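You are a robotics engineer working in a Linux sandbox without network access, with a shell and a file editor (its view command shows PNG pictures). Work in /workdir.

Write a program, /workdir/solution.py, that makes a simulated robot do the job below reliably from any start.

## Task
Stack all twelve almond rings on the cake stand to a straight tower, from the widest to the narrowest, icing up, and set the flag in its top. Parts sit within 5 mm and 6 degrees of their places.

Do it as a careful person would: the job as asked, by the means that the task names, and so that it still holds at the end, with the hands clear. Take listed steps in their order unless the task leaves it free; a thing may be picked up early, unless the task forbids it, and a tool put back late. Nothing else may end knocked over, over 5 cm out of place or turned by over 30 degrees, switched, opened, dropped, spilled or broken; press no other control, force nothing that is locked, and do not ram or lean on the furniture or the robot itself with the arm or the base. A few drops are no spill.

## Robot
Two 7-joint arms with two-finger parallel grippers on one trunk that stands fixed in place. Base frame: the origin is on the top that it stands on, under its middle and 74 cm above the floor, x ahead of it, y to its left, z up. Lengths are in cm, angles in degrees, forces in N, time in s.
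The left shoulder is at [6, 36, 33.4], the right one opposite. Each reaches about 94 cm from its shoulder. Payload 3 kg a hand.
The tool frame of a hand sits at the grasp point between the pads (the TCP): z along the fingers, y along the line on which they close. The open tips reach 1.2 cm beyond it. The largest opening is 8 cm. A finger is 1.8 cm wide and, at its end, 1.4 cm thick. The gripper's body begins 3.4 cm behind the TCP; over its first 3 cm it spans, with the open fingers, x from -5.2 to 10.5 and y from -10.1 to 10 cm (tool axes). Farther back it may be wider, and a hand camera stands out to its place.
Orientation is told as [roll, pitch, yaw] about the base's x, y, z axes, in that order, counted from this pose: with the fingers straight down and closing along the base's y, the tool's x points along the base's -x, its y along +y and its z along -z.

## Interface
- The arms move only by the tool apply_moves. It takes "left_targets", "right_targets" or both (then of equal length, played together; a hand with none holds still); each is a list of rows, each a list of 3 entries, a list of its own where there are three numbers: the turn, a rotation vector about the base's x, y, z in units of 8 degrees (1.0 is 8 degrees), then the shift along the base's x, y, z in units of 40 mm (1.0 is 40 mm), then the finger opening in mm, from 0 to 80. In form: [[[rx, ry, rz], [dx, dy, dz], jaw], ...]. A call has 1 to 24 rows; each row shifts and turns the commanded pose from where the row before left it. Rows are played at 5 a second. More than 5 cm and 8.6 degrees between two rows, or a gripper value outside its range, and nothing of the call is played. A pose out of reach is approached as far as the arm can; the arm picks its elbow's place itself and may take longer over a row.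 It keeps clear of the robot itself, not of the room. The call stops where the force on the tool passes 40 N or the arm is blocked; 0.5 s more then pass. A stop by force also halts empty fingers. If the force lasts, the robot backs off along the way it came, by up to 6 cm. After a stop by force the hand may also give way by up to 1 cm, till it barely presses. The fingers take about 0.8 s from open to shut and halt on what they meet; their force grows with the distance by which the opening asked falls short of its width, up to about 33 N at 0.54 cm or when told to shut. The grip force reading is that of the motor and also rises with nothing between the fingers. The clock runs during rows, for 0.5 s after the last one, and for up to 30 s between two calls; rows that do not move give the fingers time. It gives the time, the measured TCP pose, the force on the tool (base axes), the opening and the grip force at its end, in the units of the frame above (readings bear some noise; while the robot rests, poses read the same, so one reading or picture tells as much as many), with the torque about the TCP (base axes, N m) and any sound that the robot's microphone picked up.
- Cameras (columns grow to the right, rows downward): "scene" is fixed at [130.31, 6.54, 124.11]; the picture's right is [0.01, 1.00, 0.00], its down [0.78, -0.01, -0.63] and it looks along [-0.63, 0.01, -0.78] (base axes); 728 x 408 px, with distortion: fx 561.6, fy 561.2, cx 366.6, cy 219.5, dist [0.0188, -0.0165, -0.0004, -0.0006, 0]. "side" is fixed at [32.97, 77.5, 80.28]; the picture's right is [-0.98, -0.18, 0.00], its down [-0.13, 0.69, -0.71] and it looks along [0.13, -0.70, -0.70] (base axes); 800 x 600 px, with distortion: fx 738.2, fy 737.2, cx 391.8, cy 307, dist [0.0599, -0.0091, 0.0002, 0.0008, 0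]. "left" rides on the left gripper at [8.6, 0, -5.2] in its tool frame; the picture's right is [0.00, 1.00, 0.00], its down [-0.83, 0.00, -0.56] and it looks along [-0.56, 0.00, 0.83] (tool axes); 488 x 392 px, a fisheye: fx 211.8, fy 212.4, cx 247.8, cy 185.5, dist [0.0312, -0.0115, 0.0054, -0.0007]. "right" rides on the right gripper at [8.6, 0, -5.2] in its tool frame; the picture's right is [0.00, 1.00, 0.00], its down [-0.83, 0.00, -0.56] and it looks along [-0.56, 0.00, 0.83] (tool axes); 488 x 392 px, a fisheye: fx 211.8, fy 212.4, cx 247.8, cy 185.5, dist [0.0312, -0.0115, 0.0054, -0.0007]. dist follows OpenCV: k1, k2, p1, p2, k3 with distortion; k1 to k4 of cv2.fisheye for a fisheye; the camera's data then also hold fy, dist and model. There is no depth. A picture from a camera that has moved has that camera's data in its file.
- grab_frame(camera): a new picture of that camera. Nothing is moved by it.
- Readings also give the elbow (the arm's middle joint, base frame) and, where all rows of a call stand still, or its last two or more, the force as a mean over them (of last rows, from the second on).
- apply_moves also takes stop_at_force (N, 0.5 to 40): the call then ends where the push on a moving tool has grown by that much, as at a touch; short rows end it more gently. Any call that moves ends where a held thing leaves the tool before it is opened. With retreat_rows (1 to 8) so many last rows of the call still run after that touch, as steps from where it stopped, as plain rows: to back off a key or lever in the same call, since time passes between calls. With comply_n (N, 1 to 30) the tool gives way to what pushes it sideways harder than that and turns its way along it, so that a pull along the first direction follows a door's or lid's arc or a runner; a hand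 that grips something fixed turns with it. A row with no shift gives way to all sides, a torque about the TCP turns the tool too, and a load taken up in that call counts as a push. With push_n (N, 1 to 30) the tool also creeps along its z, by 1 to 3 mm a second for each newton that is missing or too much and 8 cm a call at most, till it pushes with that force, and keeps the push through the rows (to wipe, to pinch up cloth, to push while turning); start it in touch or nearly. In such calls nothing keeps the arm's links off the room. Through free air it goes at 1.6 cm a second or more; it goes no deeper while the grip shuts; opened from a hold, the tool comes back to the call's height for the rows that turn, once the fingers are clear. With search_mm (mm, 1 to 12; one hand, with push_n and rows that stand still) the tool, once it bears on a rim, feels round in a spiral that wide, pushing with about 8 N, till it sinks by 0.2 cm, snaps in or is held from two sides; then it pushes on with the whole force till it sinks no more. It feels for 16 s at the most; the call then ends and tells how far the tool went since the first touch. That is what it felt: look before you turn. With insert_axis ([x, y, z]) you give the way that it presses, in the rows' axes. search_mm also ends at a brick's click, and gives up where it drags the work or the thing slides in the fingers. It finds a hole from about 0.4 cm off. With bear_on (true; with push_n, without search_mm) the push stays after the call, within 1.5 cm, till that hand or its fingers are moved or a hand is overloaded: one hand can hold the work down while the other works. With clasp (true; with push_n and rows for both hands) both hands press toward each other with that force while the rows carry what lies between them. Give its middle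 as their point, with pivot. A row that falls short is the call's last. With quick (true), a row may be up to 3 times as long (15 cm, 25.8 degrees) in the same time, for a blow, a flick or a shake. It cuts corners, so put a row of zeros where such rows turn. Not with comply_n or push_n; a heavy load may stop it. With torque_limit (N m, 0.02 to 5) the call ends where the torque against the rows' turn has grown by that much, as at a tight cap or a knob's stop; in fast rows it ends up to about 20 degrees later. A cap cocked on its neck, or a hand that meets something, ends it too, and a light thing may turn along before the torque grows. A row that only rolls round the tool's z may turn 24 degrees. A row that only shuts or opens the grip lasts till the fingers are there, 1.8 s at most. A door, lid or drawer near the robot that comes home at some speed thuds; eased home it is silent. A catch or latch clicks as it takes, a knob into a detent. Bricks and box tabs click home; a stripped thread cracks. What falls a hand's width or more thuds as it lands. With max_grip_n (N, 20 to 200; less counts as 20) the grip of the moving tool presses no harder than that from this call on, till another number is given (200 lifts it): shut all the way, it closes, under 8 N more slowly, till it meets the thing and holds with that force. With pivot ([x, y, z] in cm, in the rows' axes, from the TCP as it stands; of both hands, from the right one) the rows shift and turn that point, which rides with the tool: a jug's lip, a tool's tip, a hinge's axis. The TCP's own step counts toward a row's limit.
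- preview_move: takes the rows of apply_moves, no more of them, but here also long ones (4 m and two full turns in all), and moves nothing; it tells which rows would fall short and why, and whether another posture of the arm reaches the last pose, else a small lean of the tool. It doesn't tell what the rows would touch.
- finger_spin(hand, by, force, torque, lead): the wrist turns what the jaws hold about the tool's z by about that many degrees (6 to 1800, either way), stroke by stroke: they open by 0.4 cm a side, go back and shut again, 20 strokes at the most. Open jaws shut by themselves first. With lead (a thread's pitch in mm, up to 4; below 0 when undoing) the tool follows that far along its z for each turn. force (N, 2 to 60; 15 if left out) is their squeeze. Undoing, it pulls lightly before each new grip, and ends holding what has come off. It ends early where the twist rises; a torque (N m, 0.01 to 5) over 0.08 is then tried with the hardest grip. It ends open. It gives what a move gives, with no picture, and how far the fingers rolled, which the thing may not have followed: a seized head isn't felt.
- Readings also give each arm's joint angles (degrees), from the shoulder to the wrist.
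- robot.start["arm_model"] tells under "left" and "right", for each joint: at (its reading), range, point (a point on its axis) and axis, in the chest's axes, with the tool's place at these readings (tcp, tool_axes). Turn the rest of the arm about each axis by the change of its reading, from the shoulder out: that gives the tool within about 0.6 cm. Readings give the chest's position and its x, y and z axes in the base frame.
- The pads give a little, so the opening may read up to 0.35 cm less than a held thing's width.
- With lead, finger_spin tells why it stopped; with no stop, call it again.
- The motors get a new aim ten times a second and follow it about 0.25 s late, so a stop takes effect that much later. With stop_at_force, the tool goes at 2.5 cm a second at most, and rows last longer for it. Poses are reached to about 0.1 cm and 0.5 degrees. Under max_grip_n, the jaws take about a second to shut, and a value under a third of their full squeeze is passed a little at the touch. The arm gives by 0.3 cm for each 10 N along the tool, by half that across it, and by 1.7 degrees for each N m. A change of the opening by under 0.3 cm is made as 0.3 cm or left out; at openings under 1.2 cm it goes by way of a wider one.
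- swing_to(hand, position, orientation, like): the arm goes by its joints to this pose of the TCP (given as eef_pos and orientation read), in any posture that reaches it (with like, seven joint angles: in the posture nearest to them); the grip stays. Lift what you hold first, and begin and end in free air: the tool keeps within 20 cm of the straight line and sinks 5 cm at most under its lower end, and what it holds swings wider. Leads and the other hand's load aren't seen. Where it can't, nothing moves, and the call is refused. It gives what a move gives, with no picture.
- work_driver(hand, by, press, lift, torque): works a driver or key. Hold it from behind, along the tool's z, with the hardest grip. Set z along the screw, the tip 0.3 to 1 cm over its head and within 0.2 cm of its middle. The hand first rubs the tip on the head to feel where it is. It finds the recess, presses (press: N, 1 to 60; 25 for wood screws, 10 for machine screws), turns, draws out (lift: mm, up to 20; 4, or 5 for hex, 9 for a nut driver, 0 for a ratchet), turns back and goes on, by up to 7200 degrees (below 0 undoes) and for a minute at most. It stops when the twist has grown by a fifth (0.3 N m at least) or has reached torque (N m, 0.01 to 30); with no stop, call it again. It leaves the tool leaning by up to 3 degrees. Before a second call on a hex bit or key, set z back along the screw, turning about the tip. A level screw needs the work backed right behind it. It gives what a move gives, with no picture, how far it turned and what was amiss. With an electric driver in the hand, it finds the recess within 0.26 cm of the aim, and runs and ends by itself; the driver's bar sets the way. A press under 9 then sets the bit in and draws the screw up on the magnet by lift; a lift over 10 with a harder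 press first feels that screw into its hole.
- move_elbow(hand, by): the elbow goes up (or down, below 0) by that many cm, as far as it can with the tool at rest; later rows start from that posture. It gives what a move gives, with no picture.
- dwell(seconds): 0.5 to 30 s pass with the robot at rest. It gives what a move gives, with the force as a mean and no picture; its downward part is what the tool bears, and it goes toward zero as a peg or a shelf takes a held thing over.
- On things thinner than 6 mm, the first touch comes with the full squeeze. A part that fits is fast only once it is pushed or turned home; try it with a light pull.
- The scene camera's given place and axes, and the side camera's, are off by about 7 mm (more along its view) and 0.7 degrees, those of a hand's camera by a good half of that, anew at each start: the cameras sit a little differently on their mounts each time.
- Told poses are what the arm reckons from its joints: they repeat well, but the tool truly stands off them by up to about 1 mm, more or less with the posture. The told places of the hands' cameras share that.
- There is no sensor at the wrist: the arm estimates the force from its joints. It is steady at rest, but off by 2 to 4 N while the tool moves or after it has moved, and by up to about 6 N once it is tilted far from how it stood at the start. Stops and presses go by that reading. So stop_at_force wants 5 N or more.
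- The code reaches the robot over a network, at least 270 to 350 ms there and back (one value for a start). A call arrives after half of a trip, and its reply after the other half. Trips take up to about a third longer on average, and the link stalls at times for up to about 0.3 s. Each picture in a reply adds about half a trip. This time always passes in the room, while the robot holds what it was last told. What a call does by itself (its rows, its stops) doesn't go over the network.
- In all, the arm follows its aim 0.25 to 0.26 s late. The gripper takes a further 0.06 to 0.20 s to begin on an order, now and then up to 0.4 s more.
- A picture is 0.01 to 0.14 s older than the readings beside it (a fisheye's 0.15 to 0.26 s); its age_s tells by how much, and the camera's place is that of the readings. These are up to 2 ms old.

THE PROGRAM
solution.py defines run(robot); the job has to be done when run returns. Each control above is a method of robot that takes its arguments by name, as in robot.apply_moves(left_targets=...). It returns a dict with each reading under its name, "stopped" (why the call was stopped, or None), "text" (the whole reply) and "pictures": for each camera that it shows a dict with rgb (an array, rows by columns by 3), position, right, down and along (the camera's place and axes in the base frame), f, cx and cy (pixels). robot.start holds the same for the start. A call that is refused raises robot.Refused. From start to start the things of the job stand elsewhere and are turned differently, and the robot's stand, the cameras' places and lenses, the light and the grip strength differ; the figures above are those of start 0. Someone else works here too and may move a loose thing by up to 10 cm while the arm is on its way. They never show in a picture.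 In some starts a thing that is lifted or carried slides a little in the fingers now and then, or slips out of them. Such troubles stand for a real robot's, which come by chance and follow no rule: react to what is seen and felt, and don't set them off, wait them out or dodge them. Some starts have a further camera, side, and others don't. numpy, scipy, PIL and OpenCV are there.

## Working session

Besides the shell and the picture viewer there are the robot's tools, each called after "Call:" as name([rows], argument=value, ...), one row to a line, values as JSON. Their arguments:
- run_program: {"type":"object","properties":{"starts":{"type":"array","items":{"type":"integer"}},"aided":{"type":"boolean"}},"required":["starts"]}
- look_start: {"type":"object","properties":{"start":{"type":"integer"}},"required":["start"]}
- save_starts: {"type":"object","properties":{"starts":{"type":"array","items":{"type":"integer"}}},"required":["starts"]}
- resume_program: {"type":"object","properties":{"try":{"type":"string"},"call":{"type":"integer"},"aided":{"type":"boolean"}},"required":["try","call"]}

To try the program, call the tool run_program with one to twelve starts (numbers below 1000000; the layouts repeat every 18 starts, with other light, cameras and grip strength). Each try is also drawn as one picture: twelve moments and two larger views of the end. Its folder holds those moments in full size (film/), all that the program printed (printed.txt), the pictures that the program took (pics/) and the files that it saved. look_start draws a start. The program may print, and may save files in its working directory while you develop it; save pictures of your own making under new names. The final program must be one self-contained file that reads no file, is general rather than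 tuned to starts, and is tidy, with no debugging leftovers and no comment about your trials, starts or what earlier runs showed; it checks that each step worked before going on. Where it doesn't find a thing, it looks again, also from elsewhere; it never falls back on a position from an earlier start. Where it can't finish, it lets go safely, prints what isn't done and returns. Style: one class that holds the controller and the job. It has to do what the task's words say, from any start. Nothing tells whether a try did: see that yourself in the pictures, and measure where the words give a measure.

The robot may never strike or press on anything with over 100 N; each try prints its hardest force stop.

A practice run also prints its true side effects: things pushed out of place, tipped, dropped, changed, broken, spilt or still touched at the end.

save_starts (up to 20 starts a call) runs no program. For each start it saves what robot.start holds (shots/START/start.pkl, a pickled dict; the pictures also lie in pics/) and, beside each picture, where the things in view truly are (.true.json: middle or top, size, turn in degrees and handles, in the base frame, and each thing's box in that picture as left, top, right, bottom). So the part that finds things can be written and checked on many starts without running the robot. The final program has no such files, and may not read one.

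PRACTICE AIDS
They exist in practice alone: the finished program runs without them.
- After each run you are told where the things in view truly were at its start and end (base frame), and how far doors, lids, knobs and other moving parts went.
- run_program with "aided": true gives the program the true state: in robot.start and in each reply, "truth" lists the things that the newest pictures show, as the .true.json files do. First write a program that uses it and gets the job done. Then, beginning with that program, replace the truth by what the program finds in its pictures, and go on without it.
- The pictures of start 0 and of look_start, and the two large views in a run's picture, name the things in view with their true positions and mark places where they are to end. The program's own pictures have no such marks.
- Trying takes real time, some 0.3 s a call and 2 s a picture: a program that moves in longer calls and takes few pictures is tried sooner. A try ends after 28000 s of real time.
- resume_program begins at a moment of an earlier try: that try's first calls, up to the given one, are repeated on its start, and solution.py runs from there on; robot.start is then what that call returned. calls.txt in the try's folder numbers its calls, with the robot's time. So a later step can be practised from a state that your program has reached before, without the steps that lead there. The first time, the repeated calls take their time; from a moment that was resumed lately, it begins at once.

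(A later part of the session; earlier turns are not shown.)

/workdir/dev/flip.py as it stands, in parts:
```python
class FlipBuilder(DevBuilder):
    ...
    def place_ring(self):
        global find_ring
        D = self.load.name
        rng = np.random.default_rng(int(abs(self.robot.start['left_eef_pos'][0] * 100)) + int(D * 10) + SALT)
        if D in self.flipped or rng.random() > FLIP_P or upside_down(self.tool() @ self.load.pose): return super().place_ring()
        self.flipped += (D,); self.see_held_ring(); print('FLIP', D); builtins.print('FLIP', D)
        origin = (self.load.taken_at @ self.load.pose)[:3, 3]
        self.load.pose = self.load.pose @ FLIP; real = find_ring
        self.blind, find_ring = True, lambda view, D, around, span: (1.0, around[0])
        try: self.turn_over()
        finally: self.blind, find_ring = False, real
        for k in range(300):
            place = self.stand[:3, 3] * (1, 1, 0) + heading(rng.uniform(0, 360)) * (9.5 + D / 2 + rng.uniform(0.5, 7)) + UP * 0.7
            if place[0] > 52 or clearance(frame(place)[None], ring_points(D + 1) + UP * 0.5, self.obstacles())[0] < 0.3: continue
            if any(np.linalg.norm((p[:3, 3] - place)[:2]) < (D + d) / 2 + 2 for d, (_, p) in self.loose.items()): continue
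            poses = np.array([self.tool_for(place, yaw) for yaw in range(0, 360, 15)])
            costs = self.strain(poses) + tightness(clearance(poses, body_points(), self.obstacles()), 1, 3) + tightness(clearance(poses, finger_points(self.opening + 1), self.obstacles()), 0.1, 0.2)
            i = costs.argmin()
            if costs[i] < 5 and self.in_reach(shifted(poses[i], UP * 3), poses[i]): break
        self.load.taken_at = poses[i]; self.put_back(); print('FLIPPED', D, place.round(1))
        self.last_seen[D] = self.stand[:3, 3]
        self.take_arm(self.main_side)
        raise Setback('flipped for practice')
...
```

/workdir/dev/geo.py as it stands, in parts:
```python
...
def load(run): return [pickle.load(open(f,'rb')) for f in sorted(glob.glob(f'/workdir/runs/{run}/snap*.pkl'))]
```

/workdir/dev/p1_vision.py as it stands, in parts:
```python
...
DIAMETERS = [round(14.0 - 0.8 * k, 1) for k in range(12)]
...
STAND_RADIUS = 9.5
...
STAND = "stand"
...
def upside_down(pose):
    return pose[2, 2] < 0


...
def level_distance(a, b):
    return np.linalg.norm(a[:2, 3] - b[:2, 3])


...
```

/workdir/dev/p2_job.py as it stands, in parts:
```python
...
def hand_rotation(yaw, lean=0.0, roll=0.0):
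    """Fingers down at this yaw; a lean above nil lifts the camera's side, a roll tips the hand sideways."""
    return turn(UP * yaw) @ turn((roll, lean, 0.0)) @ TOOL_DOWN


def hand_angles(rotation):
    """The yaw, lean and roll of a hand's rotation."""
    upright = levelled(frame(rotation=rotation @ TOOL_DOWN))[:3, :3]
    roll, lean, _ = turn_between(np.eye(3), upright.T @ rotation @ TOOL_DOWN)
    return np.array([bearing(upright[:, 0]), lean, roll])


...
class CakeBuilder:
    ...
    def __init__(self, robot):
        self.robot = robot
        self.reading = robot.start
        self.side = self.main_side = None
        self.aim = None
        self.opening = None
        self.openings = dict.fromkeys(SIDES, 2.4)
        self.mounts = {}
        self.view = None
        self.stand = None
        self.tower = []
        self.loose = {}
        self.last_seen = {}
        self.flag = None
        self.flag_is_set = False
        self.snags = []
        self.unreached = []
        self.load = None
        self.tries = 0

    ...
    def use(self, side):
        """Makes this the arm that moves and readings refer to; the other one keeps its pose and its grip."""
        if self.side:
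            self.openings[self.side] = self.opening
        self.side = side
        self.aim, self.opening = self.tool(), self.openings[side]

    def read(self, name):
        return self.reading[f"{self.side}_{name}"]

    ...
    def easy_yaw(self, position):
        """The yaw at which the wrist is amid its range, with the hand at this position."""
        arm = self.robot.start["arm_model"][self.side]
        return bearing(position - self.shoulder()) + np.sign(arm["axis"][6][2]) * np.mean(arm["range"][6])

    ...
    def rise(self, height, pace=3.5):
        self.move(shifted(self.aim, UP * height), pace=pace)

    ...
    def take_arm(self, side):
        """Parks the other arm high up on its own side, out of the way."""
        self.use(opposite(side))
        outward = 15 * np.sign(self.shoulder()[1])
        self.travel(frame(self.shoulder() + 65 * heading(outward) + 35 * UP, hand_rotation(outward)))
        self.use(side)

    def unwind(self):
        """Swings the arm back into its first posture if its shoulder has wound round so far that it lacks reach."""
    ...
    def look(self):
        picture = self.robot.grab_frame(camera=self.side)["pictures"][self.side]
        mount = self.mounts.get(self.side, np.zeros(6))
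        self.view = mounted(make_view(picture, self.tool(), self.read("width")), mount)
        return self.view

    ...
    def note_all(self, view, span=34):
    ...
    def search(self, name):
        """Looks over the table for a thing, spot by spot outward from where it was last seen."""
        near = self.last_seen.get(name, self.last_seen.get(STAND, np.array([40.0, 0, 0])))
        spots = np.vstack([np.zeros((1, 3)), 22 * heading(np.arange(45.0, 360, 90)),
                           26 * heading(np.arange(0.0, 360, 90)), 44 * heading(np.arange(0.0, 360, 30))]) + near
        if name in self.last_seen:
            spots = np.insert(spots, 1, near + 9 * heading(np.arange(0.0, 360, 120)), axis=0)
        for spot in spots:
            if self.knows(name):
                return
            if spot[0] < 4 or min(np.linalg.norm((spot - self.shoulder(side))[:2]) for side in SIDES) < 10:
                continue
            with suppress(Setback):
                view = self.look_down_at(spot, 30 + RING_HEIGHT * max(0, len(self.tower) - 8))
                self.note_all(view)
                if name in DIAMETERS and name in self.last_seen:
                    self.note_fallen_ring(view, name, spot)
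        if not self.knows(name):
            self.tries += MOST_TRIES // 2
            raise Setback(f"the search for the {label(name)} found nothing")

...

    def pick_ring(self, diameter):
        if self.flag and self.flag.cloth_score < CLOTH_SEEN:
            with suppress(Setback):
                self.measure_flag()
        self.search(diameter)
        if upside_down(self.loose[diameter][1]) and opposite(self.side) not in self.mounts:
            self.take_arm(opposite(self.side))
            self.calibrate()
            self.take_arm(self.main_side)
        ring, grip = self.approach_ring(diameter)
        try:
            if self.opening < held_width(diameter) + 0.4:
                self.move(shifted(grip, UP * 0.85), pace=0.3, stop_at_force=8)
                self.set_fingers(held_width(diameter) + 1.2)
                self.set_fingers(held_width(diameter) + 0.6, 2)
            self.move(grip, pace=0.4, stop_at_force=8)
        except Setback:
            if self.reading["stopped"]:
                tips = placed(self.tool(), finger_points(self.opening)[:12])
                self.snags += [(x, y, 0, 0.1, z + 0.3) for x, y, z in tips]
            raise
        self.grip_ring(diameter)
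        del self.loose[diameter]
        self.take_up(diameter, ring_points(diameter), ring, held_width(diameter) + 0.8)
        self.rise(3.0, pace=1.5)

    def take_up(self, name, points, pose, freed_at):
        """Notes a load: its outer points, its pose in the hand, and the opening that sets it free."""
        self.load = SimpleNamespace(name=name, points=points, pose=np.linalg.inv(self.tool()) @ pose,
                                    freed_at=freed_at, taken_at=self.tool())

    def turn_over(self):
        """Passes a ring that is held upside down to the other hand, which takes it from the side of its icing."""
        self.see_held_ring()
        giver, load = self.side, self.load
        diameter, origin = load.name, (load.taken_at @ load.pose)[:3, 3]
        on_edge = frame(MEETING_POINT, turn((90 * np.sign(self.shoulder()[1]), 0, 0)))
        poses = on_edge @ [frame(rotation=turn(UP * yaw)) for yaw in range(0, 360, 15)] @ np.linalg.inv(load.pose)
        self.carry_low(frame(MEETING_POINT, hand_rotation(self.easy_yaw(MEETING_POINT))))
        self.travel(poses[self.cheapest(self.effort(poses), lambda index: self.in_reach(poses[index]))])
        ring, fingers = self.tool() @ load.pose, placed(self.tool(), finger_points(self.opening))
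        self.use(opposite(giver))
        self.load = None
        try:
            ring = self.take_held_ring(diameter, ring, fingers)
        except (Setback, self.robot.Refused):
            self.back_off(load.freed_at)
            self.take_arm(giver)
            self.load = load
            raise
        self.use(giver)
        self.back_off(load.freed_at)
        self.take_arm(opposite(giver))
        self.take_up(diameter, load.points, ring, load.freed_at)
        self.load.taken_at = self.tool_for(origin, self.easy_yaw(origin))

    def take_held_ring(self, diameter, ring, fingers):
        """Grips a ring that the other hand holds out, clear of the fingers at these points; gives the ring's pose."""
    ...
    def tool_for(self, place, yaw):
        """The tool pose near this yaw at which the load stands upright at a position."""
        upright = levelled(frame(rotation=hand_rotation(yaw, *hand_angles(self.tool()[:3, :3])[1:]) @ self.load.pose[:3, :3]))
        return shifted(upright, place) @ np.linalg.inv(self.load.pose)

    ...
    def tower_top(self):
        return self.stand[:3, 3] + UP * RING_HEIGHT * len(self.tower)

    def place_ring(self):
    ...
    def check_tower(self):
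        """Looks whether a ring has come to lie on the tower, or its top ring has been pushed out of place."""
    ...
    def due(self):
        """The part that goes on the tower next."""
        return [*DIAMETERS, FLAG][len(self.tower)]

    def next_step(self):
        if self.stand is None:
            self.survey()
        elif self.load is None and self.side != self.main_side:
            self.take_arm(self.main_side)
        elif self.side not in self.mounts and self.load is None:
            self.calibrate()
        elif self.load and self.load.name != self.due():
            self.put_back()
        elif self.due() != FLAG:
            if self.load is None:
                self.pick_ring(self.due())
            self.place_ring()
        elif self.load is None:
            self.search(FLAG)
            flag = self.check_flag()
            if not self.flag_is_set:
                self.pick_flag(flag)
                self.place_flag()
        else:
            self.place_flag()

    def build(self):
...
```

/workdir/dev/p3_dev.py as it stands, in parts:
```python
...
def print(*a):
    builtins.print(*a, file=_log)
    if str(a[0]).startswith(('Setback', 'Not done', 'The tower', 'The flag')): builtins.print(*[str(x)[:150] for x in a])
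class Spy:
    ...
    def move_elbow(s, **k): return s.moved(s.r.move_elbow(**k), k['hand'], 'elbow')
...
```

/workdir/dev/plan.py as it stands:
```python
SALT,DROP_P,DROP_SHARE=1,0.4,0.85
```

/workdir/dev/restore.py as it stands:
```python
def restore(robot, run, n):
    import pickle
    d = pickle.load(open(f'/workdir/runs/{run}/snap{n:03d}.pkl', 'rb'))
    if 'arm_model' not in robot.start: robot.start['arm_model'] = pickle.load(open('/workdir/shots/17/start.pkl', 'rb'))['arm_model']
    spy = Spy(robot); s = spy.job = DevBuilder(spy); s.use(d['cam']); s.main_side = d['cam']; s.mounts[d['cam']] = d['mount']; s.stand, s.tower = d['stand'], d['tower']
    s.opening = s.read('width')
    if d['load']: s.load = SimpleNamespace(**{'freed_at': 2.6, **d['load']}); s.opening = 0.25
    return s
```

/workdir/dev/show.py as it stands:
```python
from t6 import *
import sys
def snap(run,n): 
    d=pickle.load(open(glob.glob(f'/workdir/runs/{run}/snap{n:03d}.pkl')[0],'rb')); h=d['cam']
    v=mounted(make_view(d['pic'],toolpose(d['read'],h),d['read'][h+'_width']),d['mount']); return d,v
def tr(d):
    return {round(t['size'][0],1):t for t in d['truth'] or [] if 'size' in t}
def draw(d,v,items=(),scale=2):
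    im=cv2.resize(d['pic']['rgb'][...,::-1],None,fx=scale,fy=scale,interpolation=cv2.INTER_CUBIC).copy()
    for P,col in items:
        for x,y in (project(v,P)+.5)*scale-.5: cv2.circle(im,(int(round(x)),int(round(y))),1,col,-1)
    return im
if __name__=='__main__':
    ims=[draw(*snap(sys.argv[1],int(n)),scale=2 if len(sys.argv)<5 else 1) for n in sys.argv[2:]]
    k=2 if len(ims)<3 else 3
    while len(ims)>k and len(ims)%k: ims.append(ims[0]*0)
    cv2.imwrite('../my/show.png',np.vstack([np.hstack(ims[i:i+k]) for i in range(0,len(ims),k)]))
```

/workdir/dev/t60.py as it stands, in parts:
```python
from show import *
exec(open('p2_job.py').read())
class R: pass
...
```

View /workdir/runs/077_start72/film.png

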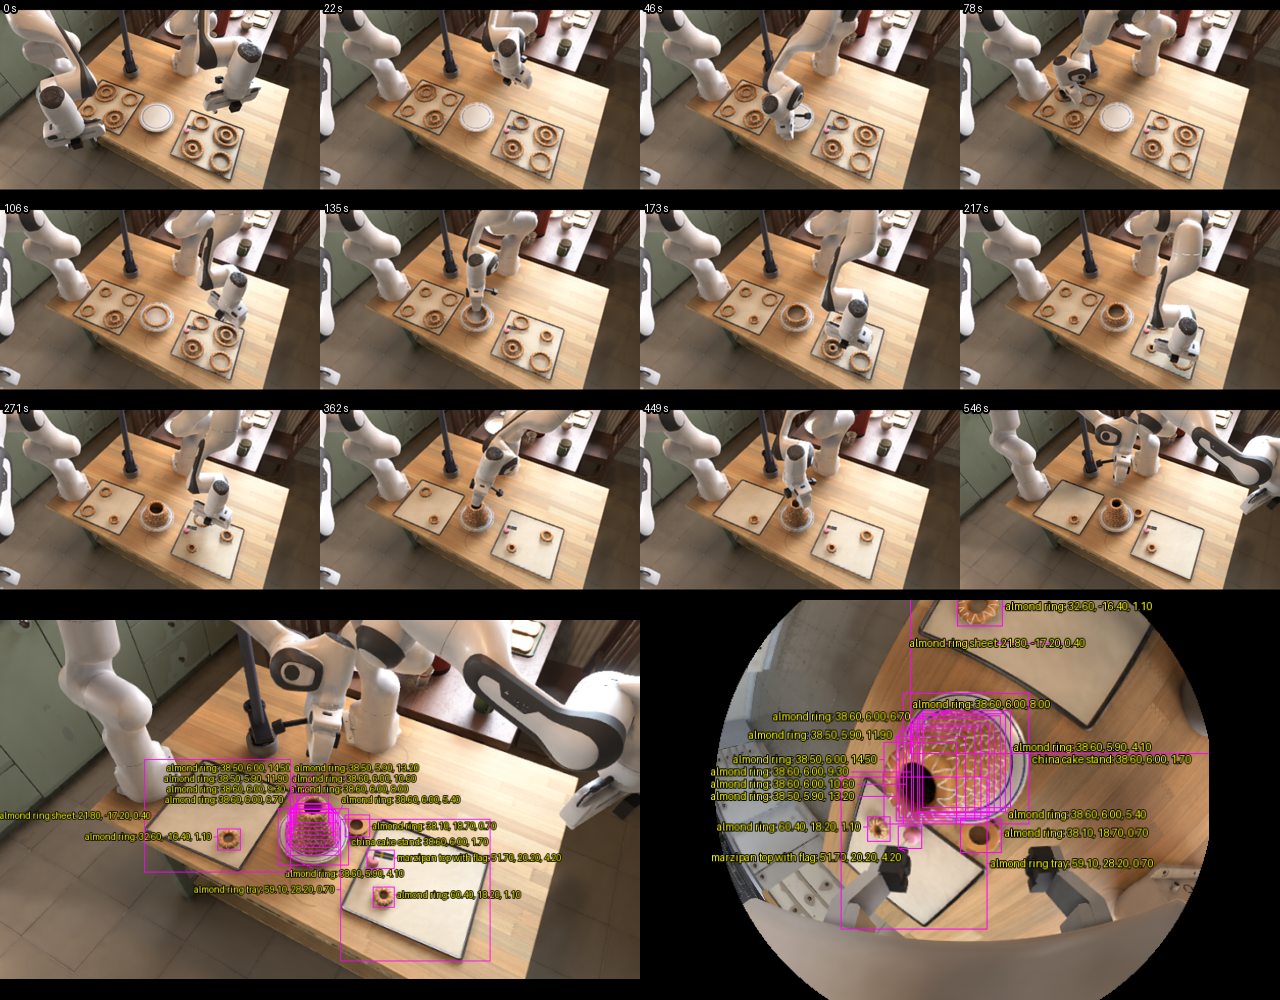

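```bash
cd /workdir; grep -B4 -A10 "INJECT 9.2" runs/077_start74/log.txt | cut -c1-200 | sed 's/np.float64//'; grep -A8 "INJECT 6.8" runs/077_start75/log.txt | cut -c1-200; sed -n '/INJECT 6.8/,$p' runs/077_start75/log.txt | grep snap | head -9 | tr -d '\n' | tr -s ' '; N=$(sed -n '/INJECT 6.8/,$p' runs/077_start75/log.txt | grep snap | head -1 | awk '{print $2}'); cd dev; python3 show.py 077_start75 $((N+1)) $((N+2)) $((N+3)) $((N+5)) $((N+6)) $((N+7))
```

```text
      TRUE 9.2 [49.8, 27.0, 1.1] -> [49.8, 27.0, 4.0] tilt 0 yaw -96.0
      mv#174 t281 4 [52.88, 28.99, 4.77] [-0.1, -0.2, -56.0] w 1.64 8.8 F [1.2, 0.3, -3.1] q [-16, 24, 20, 140, -24, 19, -30] pv 0
      snap 46 ['carry_to', 'see_held_ring']
    see_held_ring follow_ring 0.99 (array([49.7 , 26.9 ,  3.96]), (0.4))
INJECT 9.2 13
      TRUE 10.8 [37.8, 6.5, 9.3] -> [1294.0, 63.6, -6073.3] tilt 0 yaw 155.0
      TRUE 10.0 [37.8, 6.5, 10.6] -> [1364.7, -7.1, -6073.3] tilt 0 yaw -97.0
      TRUE 9.2 [49.8, 27.0, 4.0] -> [1435.3, -77.3, -6073.6] tilt 47 yaw -135.0
   !! 287.0 None | heard crash, crash, crash | clock: 287.0
      mv#178 t287 16 [41.5, 6.29, 13.93] [-0.2, -0.3, -89.7] w 3.24 0.1 F [-1.0, 1.0, -1.1] q [-10, 9, 48, 144, -13, 30, -41] pv 2
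Setback: the move was cut short (the held thing left the tool (injected)).
      mv#179 t289 4 [41.53, 6.4, 13.93] [-0.2, -0.4, -89.7] w 2.44 0.1 F [-1.1, 1.0, -1.6] q [-10, 9, 48, 145, -12, 30, -41] pv 0
      mv#180 t291 3 [41.53, 6.4, 13.93] [-0.2, -0.4, -89.7] w 2.92 0.1 F [-1.1, 0.9, -1.5] q [-10, 9, 48, 145, -12, 30, -41] pv 0
      mv#181 t292 5 [41.5, 6.3, 20.03] [-0.2, -0.4, -89.7] w 2.92 0.0 F [0.1, -0.4, -2.8] q [-11, -4, 51, 143, 6, 39, -54] pv 0
      mv#183 t295 7 [37.99, 0.14, 20.34] [0.2, 19.8, -87.9] w 2.92 0.1 F [0.2, -0.7, 1.1] q [-4, 14, 58, 127, -25, 65, -19] pv 1
INJECT 6.8 19
      TRUE 6.8 [61.4, 36.3, 4.1] -> [37.9, 15.2, 6.9] tilt 83 yaw -11.0
      mv#260 t411 22 [37.22, 8.67, 17.57] [0.3, -0.5, -57.5] w 8.01 0.0 F [0.5, 1.2, 0.7] q [5, -8, 38, 153, 9, 33, -23] pv 2
Setback: the move was cut short (the held thing left the tool (injected)).
      mv#261 t413 4 [37.23, 8.7, 17.57] [0.2, -0.6, -57.5] w 7.59 0.1 F [0.4, 1.1, 0.9] q [5, -8, 38, 153, 9, 33, -23] pv 0
      mv#262 t414 3 [37.23, 8.7, 17.57] [0.2, -0.6, -57.5] w 8.01 0.0 F [0.5, 1.1, 0.9] q [5, -8, 38, 153, 9, 33, -23] pv 0
      mv#263 t416 5 [37.22, 8.76, 23.58] [0.2, -0.6, -57.5] w 8.01 0.1 F [0.9, 1.7, 0.7] q [8, -18, 34, 151, 14, 44, -27] pv 0
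      mv#265 t419 9 [37.56, 0.54, 24.22] [0.1, 19.8, -87.7] w 8.01 0.1 F [1.3, 1.7, -0.5] q [10, 4, 43, 127, -15, 68, -27] pv 1
      snap 66 ['check_tower', 'look_down_at']
 snap 66 ['check_tower', 'look_down_at'] snap 67 ['search', 'look_down_at'] snap 68 ['search', 'look_down_at'] snap 69 ['search', 'look_down_at'] snap 70 ['search', 'look_down_at'] snap 71 ['search', 'look_down_at'] snap 72 ['search', 'look_down_at'] snap 73 ['search', 'look_down_at'] snap 74 ['search', 'look_down_at']
```

View /workdir/my/show.png

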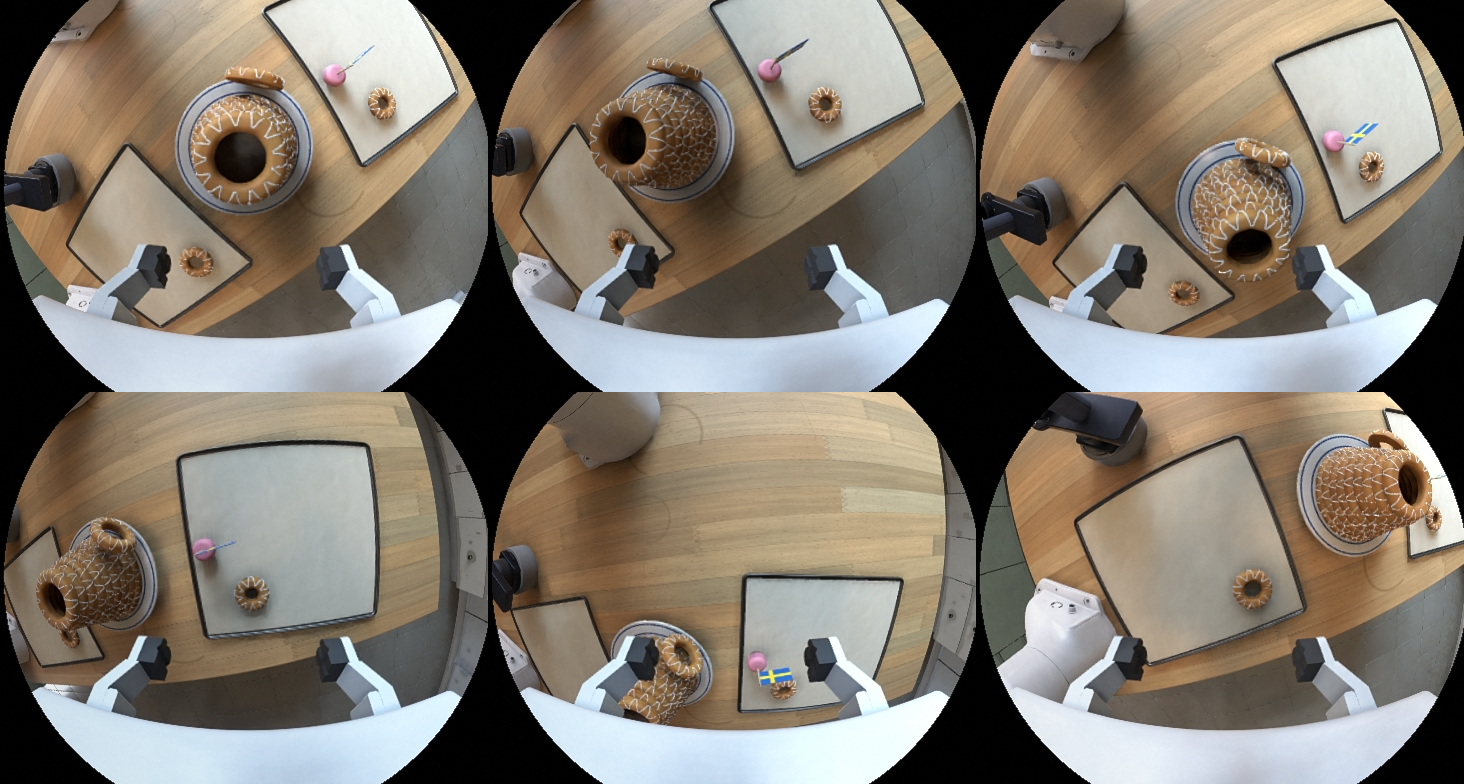

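```bash
cd /workdir/dev; python3 - <<'E'
s=open('p2_job.py').read()
def rep(old,new,cnt=1):
    global s
    assert s.count(old)==cnt,(old,s.count(old))
    s=s.replace(old,new)
rep('''"""Parks the other arm high up on its own side, out of the way."""''','''"""Parks the other arm out of the way on its own side, with its elbow up."""''')
rep('''hand_rotation(outward)))
        self.use(side)
''','''hand_rotation(outward)))
        self.reading = self.robot.move_elbow(hand=self.side, by=15)
        self.use(side)
''')
rep('''        self.last_seen = {}
''','''        self.last_seen = {}
        self.homes = {}
''')
rep('''        self.rise(3.0, pace=1.5)
''','''        home = self.homes.setdefault(diameter, (ring[:3, 3], hand_angles(grip[:3, :3])[0]))
        self.rise(3.0, pace=1.5)
        if level_distance(ring, self.stand) < STAND_RADIUS and not upside_down(ring):
            self.load.taken_at = self.tool_for(*home)
            self.check_tower()
''')
rep('''    def pick_ring(self, diameter):
''','''    def pick_ring(self, diameter):
        """Takes a ring up. One that lay on the tower may have hidden a pushed ring, and isn't to be put back there."""
''')
rep('''        diameter, origin = load.name, (load.taken_at @ load.pose)[:3, 3]
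''','')
rep('''            ring = self.take_held_ring(diameter, ring, fingers)
''','''            ring = self.take_held_ring(load.name, ring, fingers)
''')
rep('''        self.take_up(diameter, load.points, ring, load.freed_at)
        self.load.taken_at = self.tool_for(origin, self.easy_yaw(origin))
''','''        self.take_up(load.name, load.points, ring, load.freed_at)
        self.load.taken_at = self.tool_for(*self.homes[load.name])
''')
rep('''                self.pick_ring(self.due())
            self.place_ring()
''','''                self.pick_ring(self.due())
            if self.load.name == self.due():
                self.place_ring()
''')
rep('''                if name in DIAMETERS and name in self.last_seen:
''','''                if name in DIAMETERS and name in self.last_seen and np.linalg.norm(spot - near) < 30:
''')
open('p2_job.py','w').write(s)
E
sed -i "s/^        self.load.taken_at = poses\[i\]; self.put_back()/        self.load.taken_at = poses[i]; self.put_back()/" flip.py
cat > e32.py <<'E'
def run(robot):
    s = restore(robot, RUN, SNAP)
    s.last_seen = {s.due(): s.tower_top(), STAND: s.stand[:3, 3], 14.0: np.array([10, -17, 1.]), 10.8: np.array([70, 28, 1.]), 12.4: np.array([30, -17, 1.]), 13.2: np.array([58, 35, 1.])}
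    s.homes = HOMES
    s.note_all(s.look())
    try:
        s.check_tower(); s.build()
    except SystemError: builtins.print('HARNESS LIMIT')
CALL_LIMIT, TIME_LIMIT = 600, 1500
E
grep -n -A12 "INJECT 8.4" ../runs/077_start73/log.txt | grep "mv#" | cut -c1-80;  grep -B12 "INJECT 8.4" ../runs/077_start73/log.txt | grep "mv#" | cut -c1-80
echo "RUN,SNAP,HOMES='077_start73',52,{8.4:(np.array([18.8,-26.7,1.05]),-120)}" > plan.py; cat p1_vision.py p2_job.py p3_dev.py restore.py plan.py e32.py > ../solution.py
```

```text
270-      mv#197 t312 21 [34.33, 8.68, 15.55] [-0.1, -14.4, -120.1] w 3.19 0.1 F
272-      mv#198 t314 4 [34.31, 8.65, 15.54] [-0.1, -14.3, -120.2] w 2.31 0.0 F 
273-      mv#199 t315 3 [34.31, 8.65, 15.54] [-0.1, -14.3, -120.2] w 2.79 0.1 F 
274-      mv#200 t317 5 [34.33, 8.67, 21.55] [0.0, -14.3, -120.2] w 2.79 0.1 F [
275-      mv#202 t321 12 [37.22, 0.32, 21.61] [-0.3, 19.9, -88.6] w 2.79 0.1 F [
      mv#189 t299 6 [17.02, -23.71, 3.48] [0.0, -13.9, -143.8] w 2.37 0.0 F [-0.
      mv#191 t302 5 [17.06, -23.82, 1.99] [0.0, -13.9, -143.8] w 2.37 0.1 F [-1.
      mv#192 t304 4 [17.08, -23.82, 2.0] [0.0, -13.9, -143.8] w 1.6 9.2 F [-0.9,
      mv#193 t305 4 [17.06, -23.8, 4.95] [0.0, -13.9, -143.8] w 1.6 9.5 F [-0.5,
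```

Call:
resume_program(try="077_start73", call=202, aided=true)

```text
start 73: the program ran to its end; ended at 686 s after 231 calls; force stops 0; side effects: none; picture: runs/078_start73/film.png
truly, at the start (base frame, cm): china cake stand middle [37.1, 6.7, 1.7], turned 45.0 degrees; almond ring middle [9.5, -14.3, 1.1], turned 46.0 degrees; almond ring middle [59.5, 33.8, 1.1], turned 79.0 degrees; almond ring middle [29.4, -13.6, 1.1], turned 120.0 degrees; almond ring middle [59.2, 14.1, 1.1], turned 153.0 degrees; almond ring middle [70.6, 23.5, 1.1], turned -170.0 degrees; almond ring middle [19.2, -2.0, 1.1], turned -129.0 degrees; almond ring middle [47.6, 25.8, 1.1], turned -96.0 degrees; almond ring middle [19.2, -26.5, 1.1], turned -55.0 degrees; almond ring middle [9.5, -14.3, 1.1], turned -18.0 degrees; almond ring middle [59.5, 33.8, 1.1], turned 15.0 degrees; almond ring middle [29.4, -13.6, 1.1], turned 56.0 degrees; almond ring middle [59.2, 14.1, 1.1], turned 89.0 degrees; marzipan top with flag middle [50.4, 16.9, 4.2], turned 52.0 degrees; almond ring tray middle [58.7, 23.9, 0.7], turned 42.0 degrees; almond ring sheet middle [19.0, -14.0, 0.4], turned 46.0 degrees
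truly, at the end (base frame, cm): china cake stand middle [37.1, 6.7, 1.7], turned 45.0 degrees; almond ring middle [37.1, 6.7, 4.1], turned 101.0 degrees; almond ring middle [37.1, 6.8, 5.4], turned -8.0 degrees; almond ring middle [37.1, 6.7, 6.7], turned 144.0 degrees; almond ring middle [37.1, 6.7, 8.0], turned 129.0 degrees; almond ring middle [37.1, 6.7, 9.3], turned 150.0 degrees; almond ring middle [37.2, 6.8, 10.5], turned -87.0 degrees; almond ring middle [37.1, 6.7, 11.8], turned -138.0 degrees; almond ring middle [37.1, 6.8, 13.1], turned -69.0 degrees; almond ring middle [37.2, 6.7, 14.4], turned 18.0 degrees; almond ring middle [37.1, 6.7, 15.7], turned -30.0 degrees; almond ring middle [37.1, 6.7, 17.0], turned 87.0 degrees; almond ring middle [37.1, 6.7, 18.3], turned 130.0 degrees; marzipan top with flag middle [38.2, 7.8, 21.8], turned 44.0 degrees; almond ring sheet middle [19.0, -14.0, 0.4], turned 46.0 degrees; almond ring tray middle [58.7, 23.9, 0.7], turned 42.0 degrees
truly, parts that move: pink cake box front wall turns from 90 (shut) to 0 (open) degrees: 0 at the start, 0 to 0 on the way, 0 at the end
The flag is 23.15 cm and 0.7 degrees off its place.
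The flag is 0.21 cm and 1.3 degrees off its place.
The tower stands and the flag is set.
```

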